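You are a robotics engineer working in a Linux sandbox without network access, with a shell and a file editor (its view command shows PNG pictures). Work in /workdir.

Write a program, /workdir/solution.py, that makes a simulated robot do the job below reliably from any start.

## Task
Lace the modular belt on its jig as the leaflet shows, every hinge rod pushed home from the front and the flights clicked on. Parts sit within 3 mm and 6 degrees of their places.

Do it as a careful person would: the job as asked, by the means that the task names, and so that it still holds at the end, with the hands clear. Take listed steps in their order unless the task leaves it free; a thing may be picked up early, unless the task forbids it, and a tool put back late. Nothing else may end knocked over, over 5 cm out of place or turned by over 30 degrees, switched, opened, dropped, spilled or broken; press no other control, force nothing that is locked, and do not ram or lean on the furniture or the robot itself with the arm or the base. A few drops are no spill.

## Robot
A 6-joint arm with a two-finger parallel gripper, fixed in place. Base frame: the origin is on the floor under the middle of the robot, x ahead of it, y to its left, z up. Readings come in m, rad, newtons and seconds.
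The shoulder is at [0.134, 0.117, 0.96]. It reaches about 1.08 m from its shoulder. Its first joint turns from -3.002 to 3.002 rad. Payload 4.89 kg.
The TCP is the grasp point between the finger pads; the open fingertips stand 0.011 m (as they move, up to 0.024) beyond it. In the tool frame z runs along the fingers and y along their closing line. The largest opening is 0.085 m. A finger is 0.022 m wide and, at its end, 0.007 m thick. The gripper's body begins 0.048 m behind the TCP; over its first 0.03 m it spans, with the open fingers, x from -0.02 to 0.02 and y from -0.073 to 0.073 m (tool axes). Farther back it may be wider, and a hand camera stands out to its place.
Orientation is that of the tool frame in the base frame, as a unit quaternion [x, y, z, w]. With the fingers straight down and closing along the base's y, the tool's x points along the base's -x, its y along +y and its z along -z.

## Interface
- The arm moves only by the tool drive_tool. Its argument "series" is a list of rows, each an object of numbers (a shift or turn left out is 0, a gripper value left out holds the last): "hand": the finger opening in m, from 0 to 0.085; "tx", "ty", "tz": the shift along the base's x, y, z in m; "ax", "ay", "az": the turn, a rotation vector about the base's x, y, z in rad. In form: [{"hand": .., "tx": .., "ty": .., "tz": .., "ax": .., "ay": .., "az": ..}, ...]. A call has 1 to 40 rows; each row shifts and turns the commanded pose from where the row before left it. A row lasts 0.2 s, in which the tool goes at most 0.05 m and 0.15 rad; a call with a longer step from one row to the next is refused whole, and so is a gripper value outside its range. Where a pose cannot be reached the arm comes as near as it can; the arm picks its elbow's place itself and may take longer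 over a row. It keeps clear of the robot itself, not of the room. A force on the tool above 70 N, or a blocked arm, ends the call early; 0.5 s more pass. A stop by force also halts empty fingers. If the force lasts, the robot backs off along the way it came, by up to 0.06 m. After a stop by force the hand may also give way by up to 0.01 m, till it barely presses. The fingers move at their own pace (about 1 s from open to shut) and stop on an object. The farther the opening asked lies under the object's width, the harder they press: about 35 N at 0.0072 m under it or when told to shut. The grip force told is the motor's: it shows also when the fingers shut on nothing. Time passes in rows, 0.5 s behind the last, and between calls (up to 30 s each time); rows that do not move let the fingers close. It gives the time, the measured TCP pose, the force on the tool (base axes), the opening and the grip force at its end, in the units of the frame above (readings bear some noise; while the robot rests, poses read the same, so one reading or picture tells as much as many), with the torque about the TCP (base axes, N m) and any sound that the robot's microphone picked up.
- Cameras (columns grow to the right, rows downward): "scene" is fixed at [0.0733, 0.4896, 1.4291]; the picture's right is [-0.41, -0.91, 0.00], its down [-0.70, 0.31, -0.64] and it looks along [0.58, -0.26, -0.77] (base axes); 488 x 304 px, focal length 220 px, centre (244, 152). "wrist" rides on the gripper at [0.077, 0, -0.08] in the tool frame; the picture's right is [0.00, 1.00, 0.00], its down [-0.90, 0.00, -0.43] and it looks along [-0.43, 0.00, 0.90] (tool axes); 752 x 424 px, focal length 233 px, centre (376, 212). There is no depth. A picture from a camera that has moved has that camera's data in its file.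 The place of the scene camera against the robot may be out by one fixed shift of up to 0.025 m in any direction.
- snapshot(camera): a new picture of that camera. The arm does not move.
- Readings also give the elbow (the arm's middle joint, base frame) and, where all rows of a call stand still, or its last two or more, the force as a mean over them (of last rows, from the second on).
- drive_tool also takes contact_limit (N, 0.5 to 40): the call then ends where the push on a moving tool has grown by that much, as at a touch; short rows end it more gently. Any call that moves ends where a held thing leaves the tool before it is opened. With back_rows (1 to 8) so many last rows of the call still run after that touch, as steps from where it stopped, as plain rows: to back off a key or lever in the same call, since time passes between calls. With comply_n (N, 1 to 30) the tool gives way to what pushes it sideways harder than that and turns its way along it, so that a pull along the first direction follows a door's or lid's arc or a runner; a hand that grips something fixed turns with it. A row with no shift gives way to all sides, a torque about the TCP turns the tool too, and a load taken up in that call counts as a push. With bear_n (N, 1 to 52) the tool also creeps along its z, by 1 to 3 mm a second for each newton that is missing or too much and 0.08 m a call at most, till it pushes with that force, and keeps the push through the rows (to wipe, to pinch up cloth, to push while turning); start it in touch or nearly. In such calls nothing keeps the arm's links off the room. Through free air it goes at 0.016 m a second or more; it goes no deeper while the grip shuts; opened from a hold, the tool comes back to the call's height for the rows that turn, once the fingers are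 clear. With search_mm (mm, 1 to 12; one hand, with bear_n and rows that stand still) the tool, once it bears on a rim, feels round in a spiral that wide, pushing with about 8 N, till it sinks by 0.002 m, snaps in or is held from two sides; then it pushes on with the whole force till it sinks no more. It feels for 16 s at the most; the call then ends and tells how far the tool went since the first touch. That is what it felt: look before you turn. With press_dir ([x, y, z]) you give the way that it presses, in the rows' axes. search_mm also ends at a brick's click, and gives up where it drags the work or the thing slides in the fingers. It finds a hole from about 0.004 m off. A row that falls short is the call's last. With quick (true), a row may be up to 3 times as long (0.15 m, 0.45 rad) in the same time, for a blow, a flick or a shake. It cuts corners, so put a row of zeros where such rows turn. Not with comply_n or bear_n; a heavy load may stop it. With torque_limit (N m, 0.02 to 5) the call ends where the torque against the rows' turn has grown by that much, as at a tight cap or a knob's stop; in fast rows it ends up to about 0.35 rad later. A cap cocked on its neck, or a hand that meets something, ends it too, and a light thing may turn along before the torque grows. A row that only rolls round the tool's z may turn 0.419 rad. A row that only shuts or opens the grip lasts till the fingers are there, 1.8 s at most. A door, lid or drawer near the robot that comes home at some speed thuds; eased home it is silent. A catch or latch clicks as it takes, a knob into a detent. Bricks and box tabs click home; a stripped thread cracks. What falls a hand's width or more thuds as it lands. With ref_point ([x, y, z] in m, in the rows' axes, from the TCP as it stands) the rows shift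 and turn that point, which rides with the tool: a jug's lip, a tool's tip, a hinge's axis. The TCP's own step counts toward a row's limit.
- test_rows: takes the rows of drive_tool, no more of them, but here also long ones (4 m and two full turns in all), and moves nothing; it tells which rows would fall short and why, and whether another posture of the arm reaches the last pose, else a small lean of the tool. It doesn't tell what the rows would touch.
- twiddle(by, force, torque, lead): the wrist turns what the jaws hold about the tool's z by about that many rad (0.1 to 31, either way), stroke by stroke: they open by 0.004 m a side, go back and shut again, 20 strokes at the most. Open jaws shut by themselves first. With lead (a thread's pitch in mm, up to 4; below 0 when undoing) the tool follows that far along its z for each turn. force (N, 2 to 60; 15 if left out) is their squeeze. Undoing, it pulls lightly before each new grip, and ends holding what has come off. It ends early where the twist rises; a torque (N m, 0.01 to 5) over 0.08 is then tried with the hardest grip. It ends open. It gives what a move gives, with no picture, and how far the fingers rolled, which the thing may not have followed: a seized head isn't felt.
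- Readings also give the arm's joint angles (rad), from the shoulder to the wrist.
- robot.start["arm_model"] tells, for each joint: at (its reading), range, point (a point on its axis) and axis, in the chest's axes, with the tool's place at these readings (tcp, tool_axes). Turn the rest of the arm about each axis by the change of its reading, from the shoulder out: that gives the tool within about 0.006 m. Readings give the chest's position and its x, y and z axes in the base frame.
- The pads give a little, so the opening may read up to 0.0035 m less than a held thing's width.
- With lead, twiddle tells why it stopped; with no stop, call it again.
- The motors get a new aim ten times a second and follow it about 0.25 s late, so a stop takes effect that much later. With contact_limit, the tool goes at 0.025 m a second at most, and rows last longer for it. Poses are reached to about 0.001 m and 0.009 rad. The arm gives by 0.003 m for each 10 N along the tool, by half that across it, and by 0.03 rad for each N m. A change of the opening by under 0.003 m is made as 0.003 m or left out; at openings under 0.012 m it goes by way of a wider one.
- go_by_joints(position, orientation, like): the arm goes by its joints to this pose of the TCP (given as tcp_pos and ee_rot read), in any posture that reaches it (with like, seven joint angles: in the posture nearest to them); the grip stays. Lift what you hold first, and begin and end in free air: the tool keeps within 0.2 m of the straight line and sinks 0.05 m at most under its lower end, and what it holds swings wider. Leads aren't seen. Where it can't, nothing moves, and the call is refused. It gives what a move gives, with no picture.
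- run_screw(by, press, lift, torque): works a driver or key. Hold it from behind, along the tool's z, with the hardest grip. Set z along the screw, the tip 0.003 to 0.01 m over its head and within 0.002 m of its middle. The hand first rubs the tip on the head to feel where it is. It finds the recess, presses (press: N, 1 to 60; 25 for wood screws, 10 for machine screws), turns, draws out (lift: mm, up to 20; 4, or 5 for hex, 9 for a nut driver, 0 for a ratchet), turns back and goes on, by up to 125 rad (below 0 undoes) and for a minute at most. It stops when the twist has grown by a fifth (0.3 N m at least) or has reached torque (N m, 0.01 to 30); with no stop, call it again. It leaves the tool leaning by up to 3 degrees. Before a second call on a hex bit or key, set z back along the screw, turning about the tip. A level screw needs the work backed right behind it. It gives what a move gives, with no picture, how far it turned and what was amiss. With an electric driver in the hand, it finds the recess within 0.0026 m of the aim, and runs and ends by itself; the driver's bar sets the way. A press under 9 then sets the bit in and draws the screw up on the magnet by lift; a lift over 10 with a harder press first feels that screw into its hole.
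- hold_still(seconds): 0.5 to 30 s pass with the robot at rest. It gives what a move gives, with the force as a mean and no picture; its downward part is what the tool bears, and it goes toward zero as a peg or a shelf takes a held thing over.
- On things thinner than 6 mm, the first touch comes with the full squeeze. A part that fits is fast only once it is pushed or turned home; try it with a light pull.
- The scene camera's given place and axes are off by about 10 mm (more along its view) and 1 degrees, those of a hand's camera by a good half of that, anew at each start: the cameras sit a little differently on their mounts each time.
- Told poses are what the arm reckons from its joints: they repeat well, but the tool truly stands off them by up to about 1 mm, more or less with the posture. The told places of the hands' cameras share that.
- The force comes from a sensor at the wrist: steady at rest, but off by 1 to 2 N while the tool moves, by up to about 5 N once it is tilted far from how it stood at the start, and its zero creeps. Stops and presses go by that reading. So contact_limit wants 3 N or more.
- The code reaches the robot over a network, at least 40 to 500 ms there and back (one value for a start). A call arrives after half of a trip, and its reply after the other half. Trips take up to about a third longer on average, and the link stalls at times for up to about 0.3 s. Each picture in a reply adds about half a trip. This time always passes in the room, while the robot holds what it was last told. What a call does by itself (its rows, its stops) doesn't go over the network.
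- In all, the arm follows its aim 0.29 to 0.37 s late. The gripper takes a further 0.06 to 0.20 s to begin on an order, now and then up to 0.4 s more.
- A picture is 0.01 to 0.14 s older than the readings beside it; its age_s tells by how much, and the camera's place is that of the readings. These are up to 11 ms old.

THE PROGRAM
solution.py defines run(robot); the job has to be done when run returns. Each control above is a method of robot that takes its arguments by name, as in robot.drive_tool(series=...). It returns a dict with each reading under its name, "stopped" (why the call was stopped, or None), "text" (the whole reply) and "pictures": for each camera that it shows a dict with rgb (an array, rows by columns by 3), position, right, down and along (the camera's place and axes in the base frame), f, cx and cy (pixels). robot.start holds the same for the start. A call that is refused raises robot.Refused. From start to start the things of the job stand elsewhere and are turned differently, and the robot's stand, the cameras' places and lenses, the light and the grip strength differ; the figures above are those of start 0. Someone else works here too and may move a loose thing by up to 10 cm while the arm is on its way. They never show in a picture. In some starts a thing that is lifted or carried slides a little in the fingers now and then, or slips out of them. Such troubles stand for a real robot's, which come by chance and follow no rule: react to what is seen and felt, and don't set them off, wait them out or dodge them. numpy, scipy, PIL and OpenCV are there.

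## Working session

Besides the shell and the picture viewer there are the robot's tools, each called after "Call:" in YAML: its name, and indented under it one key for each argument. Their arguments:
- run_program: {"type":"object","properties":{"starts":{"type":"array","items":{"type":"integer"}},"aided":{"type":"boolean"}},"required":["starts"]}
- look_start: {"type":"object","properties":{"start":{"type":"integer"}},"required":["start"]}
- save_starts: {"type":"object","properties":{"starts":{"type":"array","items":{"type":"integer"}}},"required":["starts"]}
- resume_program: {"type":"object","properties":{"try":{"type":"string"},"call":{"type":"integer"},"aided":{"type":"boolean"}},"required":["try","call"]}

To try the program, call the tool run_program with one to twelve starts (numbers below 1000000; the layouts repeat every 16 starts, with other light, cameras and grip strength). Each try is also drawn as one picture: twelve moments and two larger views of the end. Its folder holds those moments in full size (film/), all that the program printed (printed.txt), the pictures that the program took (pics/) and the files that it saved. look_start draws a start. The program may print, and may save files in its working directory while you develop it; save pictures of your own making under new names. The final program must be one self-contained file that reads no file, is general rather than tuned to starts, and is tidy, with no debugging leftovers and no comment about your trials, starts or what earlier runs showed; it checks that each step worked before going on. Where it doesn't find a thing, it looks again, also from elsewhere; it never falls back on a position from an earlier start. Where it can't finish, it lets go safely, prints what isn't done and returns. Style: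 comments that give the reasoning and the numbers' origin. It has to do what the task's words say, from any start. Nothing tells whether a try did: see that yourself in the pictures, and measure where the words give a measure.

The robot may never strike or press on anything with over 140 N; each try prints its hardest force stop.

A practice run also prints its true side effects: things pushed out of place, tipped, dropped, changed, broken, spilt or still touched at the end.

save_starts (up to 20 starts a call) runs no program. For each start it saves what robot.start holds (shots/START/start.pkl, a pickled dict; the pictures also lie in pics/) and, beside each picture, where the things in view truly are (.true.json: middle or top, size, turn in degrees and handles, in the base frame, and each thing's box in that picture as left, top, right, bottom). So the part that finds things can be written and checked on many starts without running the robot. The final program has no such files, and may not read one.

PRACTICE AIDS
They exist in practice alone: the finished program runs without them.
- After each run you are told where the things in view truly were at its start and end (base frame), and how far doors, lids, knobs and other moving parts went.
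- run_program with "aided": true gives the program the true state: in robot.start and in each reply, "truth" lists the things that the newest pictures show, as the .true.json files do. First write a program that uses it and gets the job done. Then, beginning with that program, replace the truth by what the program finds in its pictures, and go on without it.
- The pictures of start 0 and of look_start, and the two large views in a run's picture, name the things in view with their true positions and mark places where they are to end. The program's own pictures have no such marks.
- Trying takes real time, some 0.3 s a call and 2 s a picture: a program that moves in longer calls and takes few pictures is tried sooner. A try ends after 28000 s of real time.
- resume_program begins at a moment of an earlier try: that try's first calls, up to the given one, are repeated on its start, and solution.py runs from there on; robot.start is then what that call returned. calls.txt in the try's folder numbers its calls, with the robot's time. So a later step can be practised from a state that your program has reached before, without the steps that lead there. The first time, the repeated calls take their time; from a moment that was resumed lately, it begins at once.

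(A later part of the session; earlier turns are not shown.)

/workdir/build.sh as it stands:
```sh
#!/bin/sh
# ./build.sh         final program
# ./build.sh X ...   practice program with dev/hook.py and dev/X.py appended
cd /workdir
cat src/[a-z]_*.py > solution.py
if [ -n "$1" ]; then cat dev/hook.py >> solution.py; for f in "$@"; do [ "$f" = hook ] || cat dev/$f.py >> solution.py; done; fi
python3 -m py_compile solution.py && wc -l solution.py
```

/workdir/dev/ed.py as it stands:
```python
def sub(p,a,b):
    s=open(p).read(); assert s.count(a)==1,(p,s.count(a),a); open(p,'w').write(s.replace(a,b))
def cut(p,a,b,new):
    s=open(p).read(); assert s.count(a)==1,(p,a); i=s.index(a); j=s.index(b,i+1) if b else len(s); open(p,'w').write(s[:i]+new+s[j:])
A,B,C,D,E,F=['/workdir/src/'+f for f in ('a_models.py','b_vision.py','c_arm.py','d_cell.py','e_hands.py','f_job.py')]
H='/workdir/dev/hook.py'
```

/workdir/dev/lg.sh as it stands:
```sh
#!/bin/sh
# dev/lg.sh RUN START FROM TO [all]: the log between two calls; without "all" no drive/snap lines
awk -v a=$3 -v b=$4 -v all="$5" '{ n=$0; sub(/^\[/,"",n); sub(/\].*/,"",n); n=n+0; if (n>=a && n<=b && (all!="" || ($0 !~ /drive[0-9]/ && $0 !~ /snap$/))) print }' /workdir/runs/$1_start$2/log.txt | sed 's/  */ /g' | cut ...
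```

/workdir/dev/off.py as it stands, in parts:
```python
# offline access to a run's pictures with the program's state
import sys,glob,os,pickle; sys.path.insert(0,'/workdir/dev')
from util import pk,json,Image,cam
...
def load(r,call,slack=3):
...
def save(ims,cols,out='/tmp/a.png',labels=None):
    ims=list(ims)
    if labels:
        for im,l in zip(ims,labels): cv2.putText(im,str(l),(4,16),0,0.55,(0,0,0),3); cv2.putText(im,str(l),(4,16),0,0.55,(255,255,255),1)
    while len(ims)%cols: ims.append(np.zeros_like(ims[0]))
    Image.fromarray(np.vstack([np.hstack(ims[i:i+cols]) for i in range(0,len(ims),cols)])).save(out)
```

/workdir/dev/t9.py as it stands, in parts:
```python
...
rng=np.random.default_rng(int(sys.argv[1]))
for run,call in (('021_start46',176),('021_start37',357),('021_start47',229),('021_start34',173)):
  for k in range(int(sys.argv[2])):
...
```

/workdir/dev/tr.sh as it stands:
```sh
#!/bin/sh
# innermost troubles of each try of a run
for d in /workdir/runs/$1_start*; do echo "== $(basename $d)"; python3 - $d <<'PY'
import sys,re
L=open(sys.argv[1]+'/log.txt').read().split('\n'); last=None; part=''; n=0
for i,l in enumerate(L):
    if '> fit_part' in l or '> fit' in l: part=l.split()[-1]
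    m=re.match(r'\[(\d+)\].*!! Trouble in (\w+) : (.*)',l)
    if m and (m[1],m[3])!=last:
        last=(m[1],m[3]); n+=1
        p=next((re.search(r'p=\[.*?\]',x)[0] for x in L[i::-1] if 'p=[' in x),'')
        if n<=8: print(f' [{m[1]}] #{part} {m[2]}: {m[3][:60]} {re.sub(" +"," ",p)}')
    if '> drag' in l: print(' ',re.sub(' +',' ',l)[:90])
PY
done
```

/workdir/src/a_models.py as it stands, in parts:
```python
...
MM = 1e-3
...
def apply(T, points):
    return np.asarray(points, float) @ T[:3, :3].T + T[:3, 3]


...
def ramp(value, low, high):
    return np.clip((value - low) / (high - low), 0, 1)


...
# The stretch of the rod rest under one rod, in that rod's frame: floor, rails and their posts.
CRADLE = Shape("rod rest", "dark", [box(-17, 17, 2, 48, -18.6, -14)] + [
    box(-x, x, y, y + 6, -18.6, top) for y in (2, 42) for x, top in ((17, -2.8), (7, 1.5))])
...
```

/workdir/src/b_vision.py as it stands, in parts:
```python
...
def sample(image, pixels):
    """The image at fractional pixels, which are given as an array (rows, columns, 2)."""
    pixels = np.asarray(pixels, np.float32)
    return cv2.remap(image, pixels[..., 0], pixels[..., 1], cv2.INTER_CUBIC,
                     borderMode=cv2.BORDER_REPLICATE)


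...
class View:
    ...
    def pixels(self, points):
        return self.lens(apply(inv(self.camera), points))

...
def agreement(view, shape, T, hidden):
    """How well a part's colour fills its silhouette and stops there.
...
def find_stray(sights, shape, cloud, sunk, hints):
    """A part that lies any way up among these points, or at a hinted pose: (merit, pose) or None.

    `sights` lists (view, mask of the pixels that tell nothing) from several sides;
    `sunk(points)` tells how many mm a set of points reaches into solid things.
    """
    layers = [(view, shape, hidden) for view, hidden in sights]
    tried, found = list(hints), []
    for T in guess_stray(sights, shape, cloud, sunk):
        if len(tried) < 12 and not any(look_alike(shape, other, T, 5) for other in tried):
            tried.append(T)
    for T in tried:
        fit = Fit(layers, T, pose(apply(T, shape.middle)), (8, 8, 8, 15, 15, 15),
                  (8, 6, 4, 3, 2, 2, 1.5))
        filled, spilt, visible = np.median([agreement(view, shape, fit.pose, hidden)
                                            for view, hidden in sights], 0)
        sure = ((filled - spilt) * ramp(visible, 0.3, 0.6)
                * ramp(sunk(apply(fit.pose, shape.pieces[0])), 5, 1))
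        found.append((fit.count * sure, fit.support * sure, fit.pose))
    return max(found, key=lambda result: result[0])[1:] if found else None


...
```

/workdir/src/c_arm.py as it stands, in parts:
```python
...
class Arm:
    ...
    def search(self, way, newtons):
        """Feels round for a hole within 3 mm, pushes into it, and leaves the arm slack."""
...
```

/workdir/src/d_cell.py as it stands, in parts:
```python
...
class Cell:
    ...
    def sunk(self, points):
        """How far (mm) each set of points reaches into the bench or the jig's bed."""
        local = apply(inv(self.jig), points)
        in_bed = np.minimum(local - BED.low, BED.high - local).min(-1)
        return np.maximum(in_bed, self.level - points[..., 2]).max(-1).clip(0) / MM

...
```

```bash
cd /workdir; dev/lg.sh 023 47 0 60 | grep -v 'flight q\|rod q' | cut -c1-150 | head -40; (python3 dev/t6.py 021_start32 021_start33 021_start34 021_start37 > /tmp/o1.txt 2>&1 & python3 dev/t6.py 021_start44 021_start45 021_start47 > /tmp/o2.txt 2>&1 ; wait) ; cat /tmp/o1.txt /tmp/o2.txt | sed 's/  */ /g; s/021_start//' | cut -c1-170
```

```text
[0] > free_hand
[0] > restock
[0] > locate_leaflet
[2] leaflet [-11.5 243.6 -24. ] -40.16786887216491
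[2] > take_stock
[12] plain module q=0.89 at [-351.8 142. -16.7] yaw -146.7 tilt 1
[12] studded module q=1.00 at [-37.9 116.8 -13.9] yaw 42.3 tilt 180
[12] > study plain module [-351.8 142. -16.7]
[19] studied: 0.83 plain module q=1.00 at [-351.9 142.1 -16.4] yaw -146.9 tilt 0 err [-0.07 -0.26 1.16] yaw 0.1 tilt 0
[19] > clear_jig
[19] > check_belt
[23] seated 4 [-0.33 -1.85 0.8 ]
[23] > fit_part 5
[23] > pick studded module q=1.00 at [-37.9 116.8 -13.9] yaw 42.3 tilt 180
[29] > put_down
[31] > let_go 0.0679
[33] > pick studded module q=1.00 at [-40. 140. -14.3] yaw -44.8 tilt 180
[35] > inspect studded module q=1.00 at [-40. 140. -14.3] yaw -44.8 tilt 180
[36] studded module q=0.93 at [-40.7 140. -13.6] yaw -45.4 tilt 180 err [-0.59 0.06 1.34] yaw 179.6 tilt 180
[40] > put_down
[42] > let_go 0.0679
[44] > pick studded module q=1.00 at [-58. 140. -14.3] yaw -44.8 tilt 0
[47] > inspect studded module q=1.00 at [-58. 140. -14.3] yaw -44.8 tilt 0
[48] studded module q=0.92 at [-61. 140.3 -13.7] yaw -45.1 tilt 1 err [0.19 0.6 1.19] yaw -0.1 tilt 0
[52] > lay_module 5
[54] held: steady 229/0.70 [-0.39 0.26 -0.18 0.1 -0.07 -0.04] slid 240/0.74 [-0.79 0.24 0.38 0.34 -0.48 -0.01] err [0.04 0.53 1.78] yaw -0.1 tilt 1
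[56] > let_go 0.068
[59] seated 5 [-0.86 0.15 1.51]
[59] > fit_part 6
[59] > pick plain module q=1.00 at [-351.9 142.1 -16.4] yaw -146.9 tilt 0
32 [70, 72, 74] plain module [61.8, 71.6] 5s merit 0.85 FOUND [ 9. 150. -17.] tilt 0 | true [ 10. 150. -18.] tilt 0
32 [145, 147, 150] studded module [80.8, 0.4] 5s merit 0.0 | true [81. 0. 9.] tilt 0
32 [258, 260, 262] rod [20.3, -66.4] 5s merit 0.85 FOUND [ 21. -58. -15.] tilt 6 | true [ 22. -58. -16.] tilt 59
32 [317, 319, 321] rod [158.8, -90.9] 4s merit 0.89 FOUND [160. -87. -19.] tilt 3 | true [160. -87. -21.] tilt 8
32 [374, 376, 378] rod [113.5, -75.2] 4s merit 0.9 FOUND [129. -75. -20.] tilt 3 | true [130. -75. -21.] tilt 4
32 [425, 427, 429] flight [-53.0, 6.3] 5s merit 0.79 FOUND [-47. 6. 32.] tilt 0 | true [-47. 6. 31.] tilt 0
32 [483, 485, 487] flight [1.1, -0.7] 4s merit 0.91 FOUND [ 0. -0. 33.] tilt 0 | true [ 1. -0. 33.] tilt 0
32 [501, 503, 506] studded module [-0.0, 0.0] 5s merit 0.0 | true [ 1. -0. 9.] tilt 0
32 [542, 544, 546] studded module [-0.0, 0.0] 5s merit 0.0 | true [ 1. -0. 9.] tilt 0
32 [548, 550, 552] studded module [-130.0, 0.0] 5s merit 0.0 | true [ 1. -0. 9.] tilt 0
32 [554, 556, 559] studded module [130.0, 0.0] 5s merit 0.05 | true [ 1. -0. 9.] tilt 0
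32 [561, 563, 566] studded module [187.9, -126.1] 5s merit 0.01
32 [568, 570, 573] studded module [287.7, -147.1] 4s merit 0.03
32 [643, 645, 648] studded module [-0.0, 0.0] 5s merit 0.0 | true [ 1. -0. 9.] tilt 0
32 [737, 739, 741] flight [88.8, -14.6] 5s merit 0.9 FOUND [ 96. -15. 33.] tilt 0 | true [ 96. -14. 31.] tilt 0
33 [59, 61, 63] studded module [45.5, 89.6] 5s merit 0.82 FOUND [ 46. 97. -14.] tilt 0 | true [ 46. 97. -15.] tilt 0
33 [101, 103, 105] plain module [16.1, -98.2] 5s merit 0.85 FOUND [ -72. -129. -17.] tilt 1 | true [ -72. -128. -18.] tilt 0
33 [133, 135, 137] plain module [-55.5, -62.4] 5s merit 0.87 FOUND [-59. -81. -17.] tilt 0 | true [-59. -80. -18.] tilt 0
33 [181, 183, 185] studded module [-151.8, 56.0] 5s merit 0.87 FOUND [-179. 89. -15.] tilt 0 | true [-178. 89. -15.] tilt 0
33 [232, 234, 236] plain module [40.8, -1.7] 5s merit 0.65 FOUND [40. 0. 7.] tilt 1 | true [40. 1. 6.] tilt 0
33 [306, 308, 311] rod [-44.3, -85.8] 4s merit 0.93 FOUND [-22. -80. -20.] tilt 3 | true [-22. -80. -21.] tilt 20
33 [349, 351, 353] rod [-36.6, -77.6] 4s merit 0.87 FOUND [ -1. -76. -20.] tilt 3 | true [ -1. -75. -21.] tilt 3
33 [486, 488, 490] flight [79.8, -0.1] 5s merit 0.86 FOUND [80. 0. 34.] tilt 0 | true [80. 1. 33.] tilt 0
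33 [500, 502, 504] studded module [80.0, 0.0] 5s merit 0.0 | true [80. 1. 9.] tilt 0
33 [540, 542, 544] studded module [0.0, 0.0] 5s merit 0.0 | true [80. 1. 9.] tilt 0
33 [546, 548, 551] studded module [-130.0, 0.0] 5s merit -0.0
33 [553, 555, 557] studded module [130.0, 0.0] 5s merit 0.0 | true [80. 1. 9.] tilt 0
33 [559, 561, 563] studded module [281.8, -95.8] 4s merit 0.04
33 [565, 567, 569] studded module [313.8, -84.2] 4s merit 0.0
33 [612, 614, 616] studded module [249.8, -57.5] 5s merit 0.01
33 [653, 655, 658] studded module [0.0, 0.0] 5s merit 0.0 | true [80. 1. 9.] tilt 0
33 [697, 699, 701] rod [100.0, -22.1] 4s merit 0.84 FOUND [ 96. -61. -15.] tilt 5 | true [ 97. -60. -16.] tilt 52
34 [130, 132, 134] studded module [57.6, 74.9] 5s merit 0.79 FOUND [ 57. 108. -14.] tilt 0 | true [ 57. 109. -15.] tilt 0
34 [176, 178, 180] plain module [-194.9, 162.7] 5s merit 0.83 FOUND [-268. 205. -18.] tilt 0 | true [-267. 205. -18.] tilt 0
34 [213, 215, 217] plain module [120.2, -0.8] 5s merit 0.61 FOUND [120. -0. 7.] tilt 1 | true [120. 0. 7.] tilt 0
34 [243, 245, 247] rod [-99.2, -62.5] 4s merit 0.78 FOUND [-66. -60. -15.] tilt 6 | true [-66. -60. -16.] tilt 12
34 [315, 317, 320] rod [250.5, -66.7] 4s merit 0.86 FOUND [ 225. -131. -19.] tilt 3 | true [ 225. -131. -20.] tilt 146
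34 [427, 429, 431] flight [11.6, 14.3] 4s merit 0.82 FOUND [26. 10. 33.] tilt 0 | true [27. 10. 31.] tilt 0
37 [45, 47, 49] plain module [-129.5, 9.6] 5s merit 0.86 FOUND [-67. 55. -7.] tilt 156 | true [-68. 56. -7.] tilt 157
37 [83, 85, 88] flight [333.5, 193.9] 5s merit 0.85 FOUND [333. 192. -6.] tilt 0 | true [333. 192. -7.] tilt 0
37 [102, 104, 106] plain module [-67.3, 55.0] 5s merit 0.78 FOUND [-67. 55. -7.] tilt 156 | true [-68. 56. -7.] tilt 157
37 [147, 149, 151] plain module [-139.7, 108.4] 5s merit 0.79 FOUND [-114. 103. -17.] tilt 180 | true [-113. 103. -18.] tilt 180
37 [194, 196, 199] studded module [-81.6, -1.4] 5s merit 0.0 | true [-80. 1. 9.] tilt 0
37 [259, 261, 263] plain module [-30.9, 37.3] 5s merit 0.74 FOUND [-43. 41. 4.] tilt 65 | true [-42. 41. 3.] tilt 65
37 [315, 317, 320] studded module [-444.4, -2.7] 5s merit 0.85 FOUND [-495. 14. -15.] tilt 0 | true [-495. 15. -15.] tilt 0
37 [344, 346, 349] studded module [79.5, -0.1] 5s merit 0.0 | true [80. 1. 9.] tilt 0
37 [479, 481, 483] plain module [42.6, 99.0] 5s merit 0.85 FOUND [ 43. 99. -17.] tilt 180 | true [ 43. 99. -18.] tilt 180
37 [589, 591, 593] plain module [43.3, 143.0] 5s merit 0.8 FOUND [ 43. 144. -17.] tilt 180 | true [ 44. 144. -18.] tilt 180
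44 [43, 45, 47] plain module [-56.5, 89.4] 5s merit 0.85 FOUND [-83. 177. -17.] tilt 1 | true [-83. 177. -18.] tilt 0
44 [101, 103, 106] plain module [-39.5, 0.8] 5s merit 0.76 FOUND [-38. -2. 15.] tilt 20 | true [-38. -3. 14.] tilt 20
44 [260, 262, 264] rod [177.5, -96.6] 4s merit 0.81 FOUND [ 197. -102. -14.] tilt 8 | true [ 197. -103. -15.] tilt 86
44 [358, 360, 362] rod [111.8, -62.6] 4s merit 0.77 FOUND [145. -76. -19.] tilt 3 | true [144. -76. -21.] tilt 95
44 [437, 439, 442] flight [80.5, -0.2] 5s merit 0.85 FOUND [80. -0. 34.] tilt 0 | true [79. 0. 33.] tilt 0
44 [452, 454, 456] studded module [80.0, 0.0] 5s merit 0.01 | true [79. 0. 9.] tilt 0
44 [492, 494, 496] studded module [-0.0, 0.0] 5s merit 0.0 | true [79. 0. 9.] tilt 0
44 [498, 500, 503] studded module [-130.0, 0.0] 5s merit 0.0
44 [505, 507, 510] studded module [130.0, 0.0] 5s merit 0.0 | true [79. 0. 9.] tilt 0
44 [512, 514, 516] studded module [280.5, -108.7] 5s merit 0.07
44 [518, 520, 522] studded module [216.5, -132.1] 5s merit 0.08
44 [591, 593, 595] studded module [-0.0, 0.0] 5s merit 0.0 | true [80. -1. 9.] tilt 0
45 [61, 63, 66] studded module [-80.9, 7.2] 5s merit 0.72 FOUND [-78. 32. 13.] tilt 57 | true [-78. 32. 13.] tilt 57
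45 [124, 126, 129] plain module [-38.5, -0.0] 5s merit 0.78 FOUND [-41. -1. 17.] tilt 17 | true [-42. -0. 16.] tilt 17
45 [266, 268, 270] rod [-100.6, -65.6] 4s merit 0.8 FOUND [-105. -61. -16.] tilt 5 | true [-106. -61. -16.] tilt 59
45 [418, 420, 422] flight [-18.3, 63.1] 5s merit 0.89 FOUND [-7. 76. -6.] tilt 0 | true [-8. 76. -7.] tilt 0
45 [474, 476, 479] flight [-1.0, 1.4] 5s merit 0.86 FOUND [ 0. 0. 34.] tilt 0 | true [-0. 1. 33.] tilt 0
45 [491, 493, 495] studded module [0.0, -0.0] 5s merit 0.0 | true [-0. 1. 9.] tilt 0
45 [531, 533, 535] studded module [0.0, 0.0] 5s merit 0.0 | true [-0. 1. 9.] tilt 0
45 [537, 539, 542] studded module [-130.0, -0.0] 5s merit 0.01 | true [-0. 1. 9.] tilt 0
45 [544, 546, 548] studded module [130.0, -0.0] 5s merit 0.0 | true [-0. 1. 9.] tilt 0
45 [582, 584, 586] studded module [198.0, -41.2] 5s merit -0.0
45 [622, 624, 627] studded module [0.0, 0.0] 5s merit 0.0 | true [-1. 0. 9.] tilt 0
45 [702, 704, 706] flight [363.1, 8.7] 5s merit 0.87 FOUND [361. 28. -5.] tilt 0 | true [360. 29. -7.] tilt 0
47 [61, 63, 65] studded module [-79.8, -0.0] 5s merit 0.0 | true [-80. -0. 9.] tilt 0
47 [143, 145, 148] studded module [66.0, 0.3] 5s merit 0.0 | true [58. -0. 23.] tilt 0
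47 [185, 187, 189] studded module [79.6, 1.1] 5s merit 0.71 FOUND [ 24. 54. -14.] tilt 164 | true [ 24. 54. -15.] tilt 165
47 [212, 214, 217] studded module [-38.1, 117.9] 5s merit 0.9 FOUND [-38. 117. -14.] tilt 180 | true [-38. 116. -15.] tilt 180
47 [243, 245, 247] studded module [-39.2, 139.3] 5s merit 0.75 FOUND [-41. 187. -14.] tilt 180 | true [-40. 187. -15.] tilt 180
47 [354, 356, 358] rod [-30.5, -72.9] 4s merit 0.87 FOUND [-28. -74. -19.] tilt 2 | true [-28. -75. -21.] tilt 3
47 [398, 400, 402] rod [-20.3, -66.7] 4s merit 0.81 FOUND [-19. -60. -15.] tilt 6 | true [-19. -60. -16.] tilt 5
47 [454, 456, 458] rod [78.3, -80.9] 4s merit 0.85 FOUND [ 80. -76. -19.] tilt 3 | true [ 80. -77. -21.] tilt 4
47 [547, 549, 551] flight [258.3, 127.7] 5s merit 0.88 FOUND [245. 110. -17.] tilt 105 | true [245. 111. -18.] tilt 104
```

```bash
cd /workdir; python3 - <<'E'
import sys; sys.path.insert(0,'dev')
from ed import *
cut(B,'''        filled, spilt, visible = np.median(''','''        found.append((fit.count''','''        filled, spilt, _ = np.median([agreement(view, shape, fit.pose, hidden)
                                      for view, hidden in sights], 0)
        sure = (filled - spilt) * ramp(sunk(apply(fit.pose, shape.pieces[0])), 5, 1)
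''')
E
python3 dev/t6.py 021_start33:565 021_start45:544
```

```text
021_start33 [565, 567, 569] studded module [313.8, -84.2] 4s merit 0.44 FOUND [243. -60.  -3.] tilt 85
021_start45 [544, 546, 548] studded module [130.0, -0.0] 5s merit 0.6 FOUND [198. -41.  -2.] tilt 92 | true [-0.  1.  9.] tilt 0
```

View /tmp/a.png

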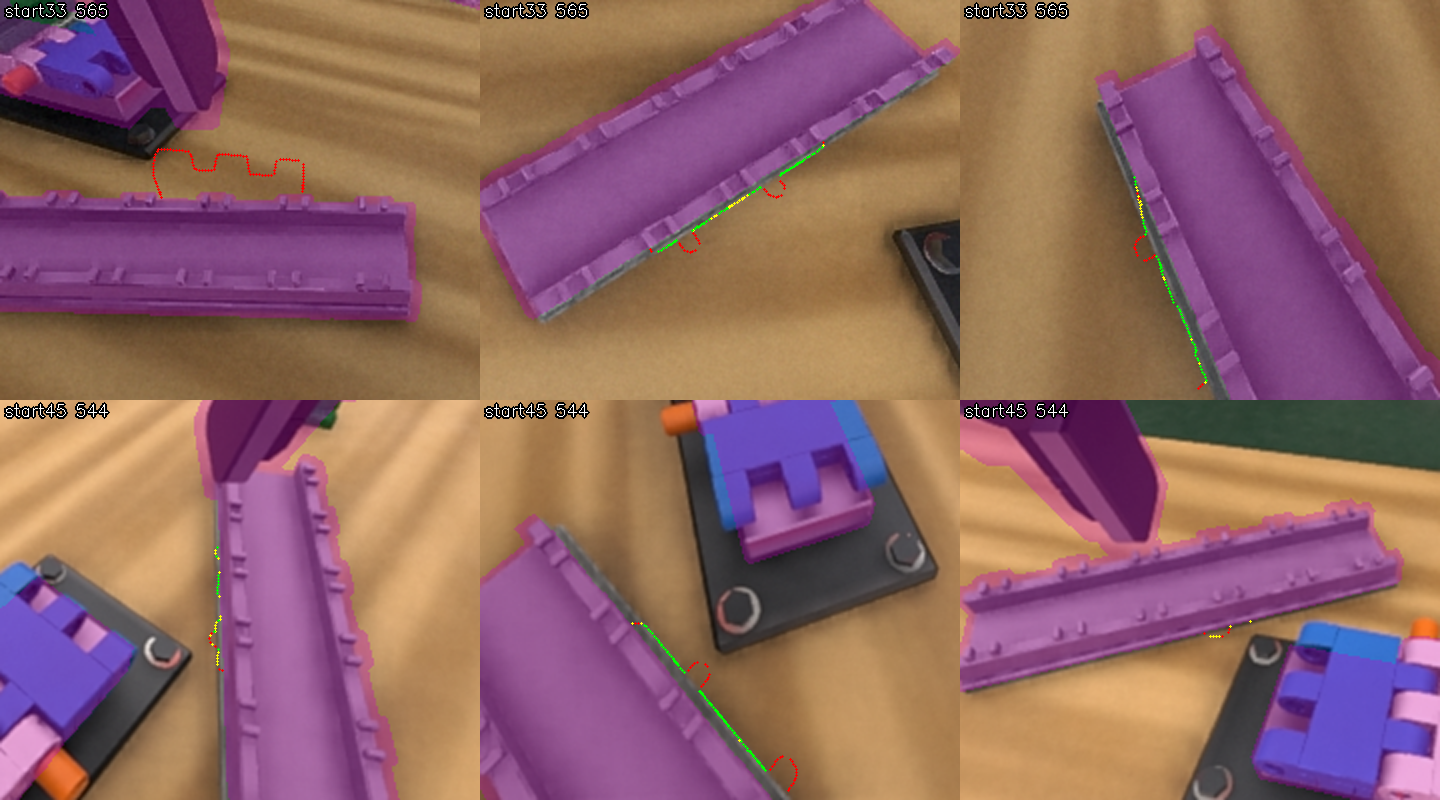

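```bash
cd /workdir; sed -i 's/\[box(-17, 17, 2, 48, -18.6, -14)\]/[box(-19, 19, 0, 55, -18.6, -14)]/' src/a_models.py; python3 dev/t6.py 021_start33:565 021_start45:544
cat > dev/judge.py <<'E'
# judge finished tries from their last truth: python3 dev/judge.py NNN
import sys,glob,os
for d in sorted(glob.glob(f'/workdir/runs/{sys.argv[1]}_*')): print(d,os.listdir(d)[:0], [f for f in os.listdir(d) if not f.endswith('.pkl')])
E
python3 dev/judge.py 023; cat runs/023_start47/printed.txt | head; ./build.sh hook
```

```text
021_start33 [565, 567, 569] studded module [313.8, -84.2] 5s merit 0.01
021_start45 [544, 546, 548] studded module [130.0, -0.0] 5s merit 0.11 | true [-0.  1.  9.] tilt 0
/workdir/runs/023_start47 [] ['log.txt', 'film', 'calls.txt', 'solution.py', 'printed.txt', 'pics', 'film.png']
cpu 61 pics 52 belt 16
1996 solution.py
```

Call:
run_program:
  starts: [96,97,98,99,100,101,102,103]

```text
start 96: the program ran to its end; ended at 1047 s after 440 calls; force stops 0; side effects: none; picture: runs/024_start96/film.png
truly, at the start (base frame, m): plain belt module middle [0.371, 0.47, 0.747], turned 27.0 degrees; studded belt module middle [0.486, 0.637, 0.75], turned -89.0 degrees; plain belt module middle [0.339, 0.652, 0.747], turned -61.0 degrees; studded belt module middle [0.263, 0.589, 0.75], turned -43.0 degrees; plain belt module middle [0.425, 0.845, 0.747], turned -68.0 degrees; studded belt module middle [0.415, 0.377, 0.75], turned -97.0 degrees; plain belt module middle [0.604, 0.446, 0.747], turned 97.0 degrees; hinge rod middle [0.571, 0.229, 0.759], turned -56.0 degrees; hinge rod middle [0.59, 0.2, 0.759], turned -56.0 degrees; hinge rod middle [0.609, 0.172, 0.759], turned -56.0 degrees; hinge rod middle [0.628, 0.144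, 0.759], turned -56.0 degrees; hinge rod middle [0.647, 0.116, 0.759], turned -56.0 degrees; hinge rod middle [0.666, 0.088, 0.759], turned -56.0 degrees; belt flight middle [0.715, 0.428, 0.747], turned -152.0 degrees; belt flight middle [0.754, 0.282, 0.758], turned -70.0 degrees; belt flight middle [0.784, 0.144, 0.758], turned -61.0 degrees
truly, at the end (base frame, m): plain belt module middle [0.424, 0.523, 0.771], turned -44.0 degrees; studded belt module middle [0.51, 0.438, 0.774], turned -45.0 degrees; plain belt module middle [0.481, 0.467, 0.771], turned -44.0 degrees; studded belt module middle [0.566, 0.382, 0.774], turned -46.0 degrees; plain belt module middle [0.594, 0.354, 0.771], turned -45.0 degrees; studded belt module middle [0.452, 0.495, 0.774], turned -45.0 degrees; plain belt module middle [0.538, 0.41, 0.771], turned -44.0 degrees; hinge rod middle [0.434, 0.504, 0.77], turned -43.0 degrees; hinge rod middle [0.462, 0.476, 0.77], turned -43.0 degrees; hinge rod middle [0.49, 0.448, 0.77], turned -45.0 degrees; hinge rod middle [0.519, 0.419, 0.77], turned -43.0 degrees; hinge rod middle [0.548, 0.391, 0.77], turned -43.0 degrees; hinge rod middle [0.576, 0.363, 0.77], turned -46.0 degrees; belt flight middle [0.566, 0.382, 0.797], turned -45.0 degrees; belt flight middle [0.452, 0.495, 0.797], turned -45.0 degrees; belt flight middle [0.51, 0.438, 0.797], turned -45.0 degrees
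cpu 60 pics 109 belt 16

start 97: the program ran to its end; ended at 907 s after 350 calls; force stops 0; side effects: none; picture: runs/024_start97/film.png
truly, at the start (base frame, m): plain belt module middle [0.168, 0.578, 0.747], turned 52.0 degrees; studded belt module middle [0.021, 0.718, 0.75], turned 150.0 degrees; plain belt module middle [0.31, 0.429, 0.747], turned 119.0 degrees; studded belt module middle [0.263, 0.737, 0.75], turned -145.0 degrees; plain belt module middle [0.367, 0.623, 0.747], turned 17.0 degrees; studded belt module middle [0.471, 0.538, 0.75], turned 53.0 degrees; plain belt module middle [0.307, 0.882, 0.747], turned 147.0 degrees; hinge rod middle [0.386, 0.32, 0.759], turned -25.0 degrees; hinge rod middle [0.417, 0.306, 0.759], turned -25.0 degrees; hinge rod middle [0.447, 0.291, 0.759], turned -25.0 degrees; hinge rod middle [0.478, 0.276, 0.759], turned -25.0 degrees; hinge rod middle [0.509, 0.262, 0.759], turned -25.0 degrees; hinge rod middle [0.54, 0.247, 0.759], turned -25.0 degrees; belt flight middle [0.546, 0.398, 0.758], turned -43.0 degrees; belt flight middle [0.638, 0.39, 0.758], turned -60.0 degrees; belt flight middle [0.649, 0.307, 0.758], turned -40.0 degrees
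truly, at the end (base frame, m): plain belt module middle [0.396, 0.481, 0.771], turned -44.0 degrees; studded belt module middle [0.424, 0.452, 0.774], turned -45.0 degrees; plain belt module middle [0.339, 0.537, 0.771], turned -45.0 degrees; studded belt module middle [0.368, 0.509, 0.774], turned -44.0 degrees; plain belt module middle [0.283, 0.594, 0.771], turned -44.0 degrees; studded belt module middle [0.311, 0.566, 0.774], turned -44.0 degrees; plain belt module middle [0.453, 0.425, 0.771], turned -46.0 degrees; hinge rod middle [0.292, 0.575, 0.77], turned -43.0 degrees; hinge rod middle [0.321, 0.547, 0.77], turned -44.0 degrees; hinge rod middle [0.348, 0.518, 0.77], turned -45.0 degrees; hinge rod middle [0.377, 0.49, 0.77], turned -44.0 degrees; hinge rod middle [0.406, 0.462, 0.77], turned -44.0 degrees; hinge rod middle [0.433, 0.433, 0.77], turned -47.0 degrees; belt flight middle [0.311, 0.566, 0.797], turned 136.0 degrees; belt flight middle [0.368, 0.509, 0.797], turned 135.0 degrees; belt flight middle [0.424, 0.452, 0.797], turned -44.0 degrees
cpu 28 pics 91 belt 16

start 98: the program ran to its end; ended at 715 s after 336 calls; force stops 0; side effects: none; picture: runs/024_start98/film.png
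truly, at the start (base frame, m): plain belt module middle [0.29, 0.85, 0.747], turned 114.0 degrees; studded belt module middle [0.395, 0.532, 0.75], turned -151.0 degrees; plain belt module middle [0.311, 0.596, 0.747], turned -86.0 degrees; studded belt module middle [0.513, 0.697, 0.75], turned 179.0 degrees; plain belt module middle [0.527, 0.912, 0.747], turned -4.0 degrees; studded belt module middle [0.628, 0.617, 0.75], turned 114.0 degrees; plain belt module middle [0.344, 0.97, 0.747], turned -87.0 degrees; hinge rod middle [0.63, 0.406, 0.759], turned -71.0 degrees; hinge rod middle [0.641, 0.374, 0.759], turned -71.0 degrees; hinge rod middle [0.652, 0.342, 0.759], turned -71.0 degrees; hinge rod middle [0.663, 0.31, 0.759], turned -71.0 degrees; hinge rod middle [0.674, 0.278, 0.759], turned -71.0 degrees; hinge rod middle [0.685, 0.246, 0.759], turned -71.0 degrees; belt flight middle [0.781, 0.549, 0.758], turned -15.0 degrees; belt flight middle [0.698, 0.516, 0.758], turned -57.0 degrees; belt flight middle [0.815, 0.47, 0.758], turned -67.0 degrees
truly, at the end (base frame, m): plain belt module middle [0.481, 0.608, 0.771], turned -45.0 degrees; studded belt module middle [0.509, 0.58, 0.774], turned -44.0 degrees; plain belt module middle [0.424, 0.665, 0.771], turned -44.0 degrees; studded belt module middle [0.453, 0.636, 0.774], turned -45.0 degrees; plain belt module middle [0.594, 0.495, 0.771], turned -45.0 degrees; studded belt module middle [0.566, 0.523, 0.774], turned -45.0 degrees; plain belt module middle [0.538, 0.552, 0.771], turned -44.0 degrees; hinge rod middle [0.433, 0.645, 0.77], turned -44.0 degrees; hinge rod middle [0.462, 0.617, 0.77], turned -45.0 degrees; hinge rod middle [0.49, 0.589, 0.77], turned -44.0 degrees; hinge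 rod middle [0.519, 0.561, 0.77], turned -46.0 degrees; hinge rod middle [0.547, 0.533, 0.77], turned -45.0 degrees; hinge rod middle [0.576, 0.504, 0.77], turned -44.0 degrees; belt flight middle [0.509, 0.58, 0.797], turned -45.0 degrees; belt flight middle [0.453, 0.636, 0.797], turned 135.0 degrees; belt flight middle [0.566, 0.523, 0.797], turned -45.0 degrees
cpu 18 pics 83 belt 16

start 99: the program ran to its end; ended at 757 s after 341 calls; force stops 0; side effects: none; picture: runs/024_start99/film.png
truly, at the start (base frame, m): plain belt module middle [0.118, 0.527, 0.747], turned 37.0 degrees; studded belt module middle [0.266, 0.836, 0.75], turned 112.0 degrees; plain belt module middle [0.055, 0.707, 0.747], turned -54.0 degrees; studded belt module middle [0.121, 0.821, 0.75], turned 152.0 degrees; plain belt module middle [0.404, 0.585, 0.747], turned 173.0 degrees; studded belt module middle [0.205, 0.556, 0.75], turned -33.0 degrees; plain belt module middle [0.163, 0.672, 0.747], turned -178.0 degrees; hinge rod middle [0.53, 0.308, 0.759], turned -40.0 degrees; hinge rod middle [0.556, 0.286, 0.759], turned -40.0 degrees; hinge rod middle [0.582, 0.264, 0.759], turned -40.0 degrees; hinge rod middle [0.608, 0.242, 0.759], turned -40.0 degrees; hinge rod middle [0.634, 0.22, 0.759], turned -40.0 degrees; belt flight middle [0.537, 0.42, 0.751], turned 58.0 degrees; belt flight middle [0.635, 0.349, 0.758], turned -54.0 degrees; belt flight middle [0.68, 0.295, 0.758], turned -46.0 degrees; rod rest middle [0.598, 0.257, 0.75], turned -40.0 degrees
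truly, at the end (base frame, m): plain belt module middle [0.396, 0.481, 0.771], turned -45.0 degrees; studded belt module middle [0.368, 0.509, 0.774], turned -46.0 degrees; plain belt module middle [0.453, 0.425, 0.771], turned -46.0 degrees; studded belt module middle [0.424, 0.453, 0.774], turned -45.0 degrees; plain belt module middle [0.283, 0.594, 0.771], turned -44.0 degrees; studded belt module middle [0.311, 0.566, 0.774], turned -44.0 degrees; plain belt module middle [0.34, 0.538, 0.771], turned -44.0 degrees; hinge rod middle [0.292, 0.575, 0.77], turned -43.0 degrees; hinge rod middle [0.321, 0.547, 0.77], turned -43.0 degrees; hinge rod middle [0.349, 0.519, 0.77], turned -44.0 degrees; hinge rod middle [0.377, 0.49, 0.77], turned -45.0 degrees; hinge rod middle [0.406, 0.462, 0.77], turned -43.0 degrees; hinge rod middle [0.434, 0.434, 0.77], turned -43.0 degrees; belt flight middle [0.424, 0.453, 0.797], turned -45.0 degrees; belt flight middle [0.311, 0.566, 0.797], turned 135.0 degrees; belt flight middle [0.368, 0.509, 0.797], turned 134.0 degrees
cpu 32 pics 77 belt 16

start 100: the program ran to its end; ended at 962 s after 368 calls; force stops 0; side effects: none; picture: runs/024_start100/film.png
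truly, at the start (base frame, m): plain belt module middle [0.425, 0.628, 0.747], turned 70.0 degrees; studded belt module middle [0.237, 0.526, 0.75], turned 165.0 degrees; plain belt module middle [0.309, 0.649, 0.747], turned -76.0 degrees; studded belt module middle [0.297, 0.459, 0.75], turned -35.0 degrees; plain belt module middle [0.63, 0.512, 0.747], turned 145.0 degrees; studded belt module middle [0.134, 0.759, 0.75], turned 25.0 degrees; plain belt module middle [0.517, 0.82, 0.747], turned -42.0 degrees; hinge rod middle [0.558, 0.222, 0.759], turned -56.0 degrees; hinge rod middle [0.577, 0.194, 0.759], turned -56.0 degrees; hinge rod middle [0.596, 0.166, 0.759], turned -56.0 degrees; hinge rod middle [0.615, 0.138, 0.759], turned -56.0 degrees; hinge rod middle [0.634, 0.11, 0.759], turned -56.0 degrees; hinge rod middle [0.653, 0.081, 0.759], turned -56.0 degrees; belt flight middle [0.682, 0.332, 0.758], turned -81.0 degrees; belt flight middle [0.752, 0.396, 0.758], turned -43.0 degrees; belt flight middle [0.864, 0.267, 0.758], turned -17.0 degrees
truly, at the end (base frame, m): plain belt module middle [0.389, 0.488, 0.771], turned -44.0 degrees; studded belt module middle [0.474, 0.403, 0.774], turned -45.0 degrees; plain belt module middle [0.502, 0.375, 0.771], turned -44.0 degrees; studded belt module middle [0.417, 0.46, 0.774], turned -45.0 degrees; plain belt module middle [0.445, 0.431, 0.771], turned -44.0 degrees; studded belt module middle [0.53, 0.347, 0.774], turned -44.0 degrees; plain belt module middle [0.559, 0.318, 0.771], turned -45.0 degrees; hinge rod middle [0.398, 0.469, 0.77], turned -45.0 degrees; hinge rod middle [0.426, 0.44, 0.77], turned -44.0 degrees; hinge rod middle [0.455, 0.412, 0.77], turned -43.0 degrees; hinge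 rod middle [0.483, 0.384, 0.77], turned -44.0 degrees; hinge rod middle [0.511, 0.356, 0.77], turned -43.0 degrees; hinge rod middle [0.54, 0.328, 0.77], turned -45.0 degrees; belt flight middle [0.417, 0.46, 0.797], turned 135.0 degrees; belt flight middle [0.474, 0.403, 0.797], turned -45.0 degrees; belt flight middle [0.53, 0.347, 0.797], turned -45.0 degrees
cpu 60 pics 97 belt 16

start 101: the program ran to its end; ended at 673 s after 324 calls; force stops 0; side effects: none; picture: runs/024_start101/film.png
truly, at the start (base frame, m): plain belt module middle [0.432, 0.711, 0.747], turned 44.0 degrees; studded belt module middle [0.264, 0.701, 0.75], turned -4.0 degrees; plain belt module middle [0.56, 0.658, 0.747], turned -19.0 degrees; studded belt module middle [0.449, 0.423, 0.75], turned 162.0 degrees; plain belt module middle [0.367, 0.486, 0.747], turned 42.0 degrees; studded belt module middle [0.193, 0.821, 0.75], turned 85.0 degrees; plain belt module middle [0.389, 0.84, 0.747], turned -80.0 degrees; hinge rod middle [0.705, 0.308, 0.759], turned -80.0 degrees; hinge rod middle [0.711, 0.274, 0.759], turned -80.0 degrees; hinge rod middle [0.717, 0.241, 0.759], turned -80.0 degrees; hinge rod middle [0.723, 0.207, 0.759], turned -80.0 degrees; hinge rod middle [0.729, 0.174, 0.759], turned -80.0 degrees; hinge rod middle [0.735, 0.141, 0.759], turned -80.0 degrees; belt flight middle [0.706, 0.51, 0.758], turned -20.0 degrees; belt flight middle [0.78, 0.454, 0.758], turned -23.0 degrees; belt flight middle [0.88, 0.41, 0.758], turned -13.0 degrees
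truly, at the end (base frame, m): plain belt module middle [0.424, 0.594, 0.771], turned -44.0 degrees; studded belt module middle [0.509, 0.509, 0.774], turned -44.0 degrees; plain belt module middle [0.537, 0.481, 0.771], turned -45.0 degrees; studded belt module middle [0.453, 0.566, 0.774], turned -44.0 degrees; plain belt module middle [0.481, 0.538, 0.771], turned -45.0 degrees; studded belt module middle [0.566, 0.453, 0.774], turned -45.0 degrees; plain belt module middle [0.594, 0.424, 0.771], turned -46.0 degrees; hinge rod middle [0.433, 0.575, 0.771], turned -44.0 degrees; hinge rod middle [0.462, 0.547, 0.77], turned -43.0 degrees; hinge rod middle [0.49, 0.519, 0.77], turned -44.0 degrees; hinge rod middle [0.519, 0.49, 0.77], turned -44.0 degrees; hinge rod middle [0.547, 0.462, 0.77], turned -44.0 degrees; hinge rod middle [0.575, 0.434, 0.77], turned -45.0 degrees; belt flight middle [0.453, 0.566, 0.797], turned -45.0 degrees; belt flight middle [0.509, 0.509, 0.797], turned -45.0 degrees; belt flight middle [0.566, 0.453, 0.797], turned 135.0 degrees
cpu 15 pics 77 belt 16

start 102: the program ran to its end; ended at 707 s after 322 calls; force stops 0; side effects: none; picture: runs/024_start102/film.png
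truly, at the start (base frame, m): plain belt module middle [0.274, 0.873, 0.747], turned 146.0 degrees; studded belt module middle [0.343, 0.445, 0.75], turned 178.0 degrees; plain belt module middle [0.093, 0.864, 0.747], turned -172.0 degrees; studded belt module middle [0.236, 0.538, 0.75], turned -142.0 degrees; plain belt module middle [0.501, 0.647, 0.747], turned 69.0 degrees; studded belt module middle [0.169, 0.582, 0.75], turned 136.0 degrees; plain belt module middle [0.269, 0.72, 0.747], turned 77.0 degrees; hinge rod middle [0.627, 0.31, 0.759], turned -80.0 degrees; belt flight middle [0.699, 0.495, 0.747], turned 21.0 degrees; belt flight middle [0.761, 0.407, 0.758], turned -37.0 degrees; belt flight middle [0.804, 0.354, 0.758], turned -46.0 degrees
truly, at the end (base frame, m): plain belt module middle [0.467, 0.481, 0.771], turned -45.0 degrees; studded belt module middle [0.382, 0.566, 0.774], turned -44.0 degrees; plain belt module middle [0.523, 0.425, 0.771], turned -45.0 degrees; studded belt module middle [0.439, 0.509, 0.774], turned -44.0 degrees; plain belt module middle [0.41, 0.538, 0.771], turned -45.0 degrees; studded belt module middle [0.495, 0.452, 0.774], turned -45.0 degrees; plain belt module middle [0.353, 0.594, 0.771], turned -44.0 degrees; hinge rod middle [0.363, 0.575, 0.77], turned -43.0 degrees; hinge rod middle [0.391, 0.547, 0.77], turned -43.0 degrees; hinge rod middle [0.419, 0.519, 0.77], turned -44.0 degrees; hinge rod middle [0.448, 0.49, 0.77], turned -44.0 degrees; hinge rod middle [0.476, 0.462, 0.77], turned -44.0 degrees; hinge rod middle [0.505, 0.434, 0.77], turned -44.0 degrees; belt flight middle [0.495, 0.452, 0.797], turned -45.0 degrees; belt flight middle [0.382, 0.566, 0.797], turned 135.0 degrees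; belt flight middle [0.439, 0.509, 0.797], turned -45.0 degrees
cpu 28 pics 73 belt 16

start 103: the program ran to its end; ended at 934 s after 402 calls; force stops 0; side effects: none; picture: runs/024_start103/film.png
truly, at the start (base frame, m): plain belt module middle [0.436, 0.52, 0.747], turned 81.0 degrees; studded belt module middle [0.241, 0.888, 0.75], turned -99.0 degrees; plain belt module middle [0.136, 0.932, 0.747], turned 42.0 degrees; studded belt module middle [0.275, 0.736, 0.75], turned 59.0 degrees; plain belt module middle [0.466, 0.744, 0.747], turned -124.0 degrees; studded belt module middle [0.398, 0.845, 0.75], turned 119.0 degrees; plain belt module middle [0.147, 0.741, 0.747], turned -110.0 degrees; hinge rod middle [0.524, 0.377, 0.759], turned -54.0 degrees; hinge rod middle [0.544, 0.349, 0.759], turned -54.0 degrees; hinge rod middle [0.564, 0.322, 0.759], turned -54.0 degrees; hinge rod middle [0.584, 0.294, 0.759], turned -54.0 degrees; hinge rod middle [0.604, 0.267, 0.759], turned -54.0 degrees; hinge rod middle [0.624, 0.239, 0.759], turned -54.0 degrees; belt flight middle [0.642, 0.538, 0.751], turned 45.0 degrees; belt flight middle [0.691, 0.372, 0.758], turned -35.0 degrees; belt flight middle [0.781, 0.482, 0.758], turned -19.0 degrees
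truly, at the end (base frame, m): plain belt module middle [0.446, 0.644, 0.771], turned -45.0 degrees; studded belt module middle [0.531, 0.559, 0.774], turned -45.0 degrees; plain belt module middle [0.559, 0.531, 0.771], turned -45.0 degrees; studded belt module middle [0.474, 0.615, 0.774], turned -45.0 degrees; plain belt module middle [0.389, 0.7, 0.771], turned -44.0 degrees; studded belt module middle [0.418, 0.672, 0.774], turned -45.0 degrees; plain belt module middle [0.502, 0.587, 0.771], turned -44.0 degrees; hinge rod middle [0.399, 0.681, 0.77], turned -43.0 degrees; hinge rod middle [0.427, 0.653, 0.77], turned -44.0 degrees; hinge rod middle [0.454, 0.625, 0.77], turned -45.0 degrees; hinge rod middle [0.483, 0.596, 0.77], turned -44.0 degrees; hinge rod middle [0.512, 0.568, 0.77], turned -43.0 degrees; hinge rod middle [0.54, 0.54, 0.77], turned -46.0 degrees; belt flight middle [0.531, 0.559, 0.797], turned -45.0 degrees; belt flight middle [0.418, 0.672, 0.797], turned 134.0 degrees; belt flight middle [0.474, 0.615, 0.797], turned 135.0 degrees
cpu 41 pics 108 belt 16
```

```bash
cd /workdir; dev/tr.sh 024; cat > /tmp/v2.py <<'E'
import sys,re; sys.path.insert(0,'/workdir/dev')
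from off import *
runs={}
for r in sorted(glob.glob('/workdir/runs/0[12][0-9]_start*')):
    if os.path.exists(r+'/log.txt') and int(os.path.basename(r)[:3]) in (17,18,21,24): runs[int(r.split('start')[1])%16]=r
ims=[];lab=[]
for k,r in sorted(runs.items()):
    L=open(r+'/log.txt').read().split('\n')
    calls=[int(l[1:l.index(']')]) for l in L if re.search(r'\] +leaflet \[',l)]
    job,v=load(r,calls[1])
    u,w=np.meshgrid(np.linspace(-215,215,500),np.linspace(310,0,360))
    P=apply(job.leaflet,np.stack([u,0*u,w],-1)*MM)
    ims.append(sample(v.raw,v.pixels(P))); lab.append(os.path.basename(r))
save(ims,4,labels=lab); print(lab)
E
python3 /tmp/v2.py
```

```text
== 024_start100
 [124] #6 pick: there is no room to take a plain module p=[-263.2 322. 43.6]
 [134] #6 take_stock: the arm was held up on its way p=[-240.7 303.5 127.8]
== 024_start101
 [289] #15 click_flight: a flight does not click on p=[80.2 0.1 64.9]
== 024_start102
== 024_start103
 [67] #1 inspect: a studded module is no longer where it was p=[-216.7 109.1 40.8]
  [346] > drag flight q=0.92 at [173.8 64.7 -13.9] yaw -72.7 tilt 90
 [356] #15 inspect: a flight is no longer where it was p=[263.9 61.6 48.3]
== 024_start96
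 [219] #11 push_rod: a part slipped out of the fingers p=[ 176.9 -129.6 55.8]
 [302] #13 click_flight: a part slipped out of the fingers p=[64. 25. 64.5]
== 024_start97
 [35] #0 inspect: a plain module is no longer where it was p=[-79. 81.5 40.6]
 [80] #1 lay_module: a studded module has slid in the fingers p=[-80.6 -0.6 54.1]
== 024_start98
  [142] > drag plain module q=0.89 at [-222. 247.7 -16.9] yaw -3.9 tilt 0
  [152] > drag plain module q=0.93 at [-194.8 162.6 -18.1] yaw -3.7 tilt 0
== 024_start99
['024_start96', '024_start97', '024_start98', '024_start99', '024_start100', '024_start101', '024_start102', '024_start103', '017_start8', '018_start9', '018_start10', '017_start11', '021_start44', '021_start45', '021_start46', '021_start47']
```

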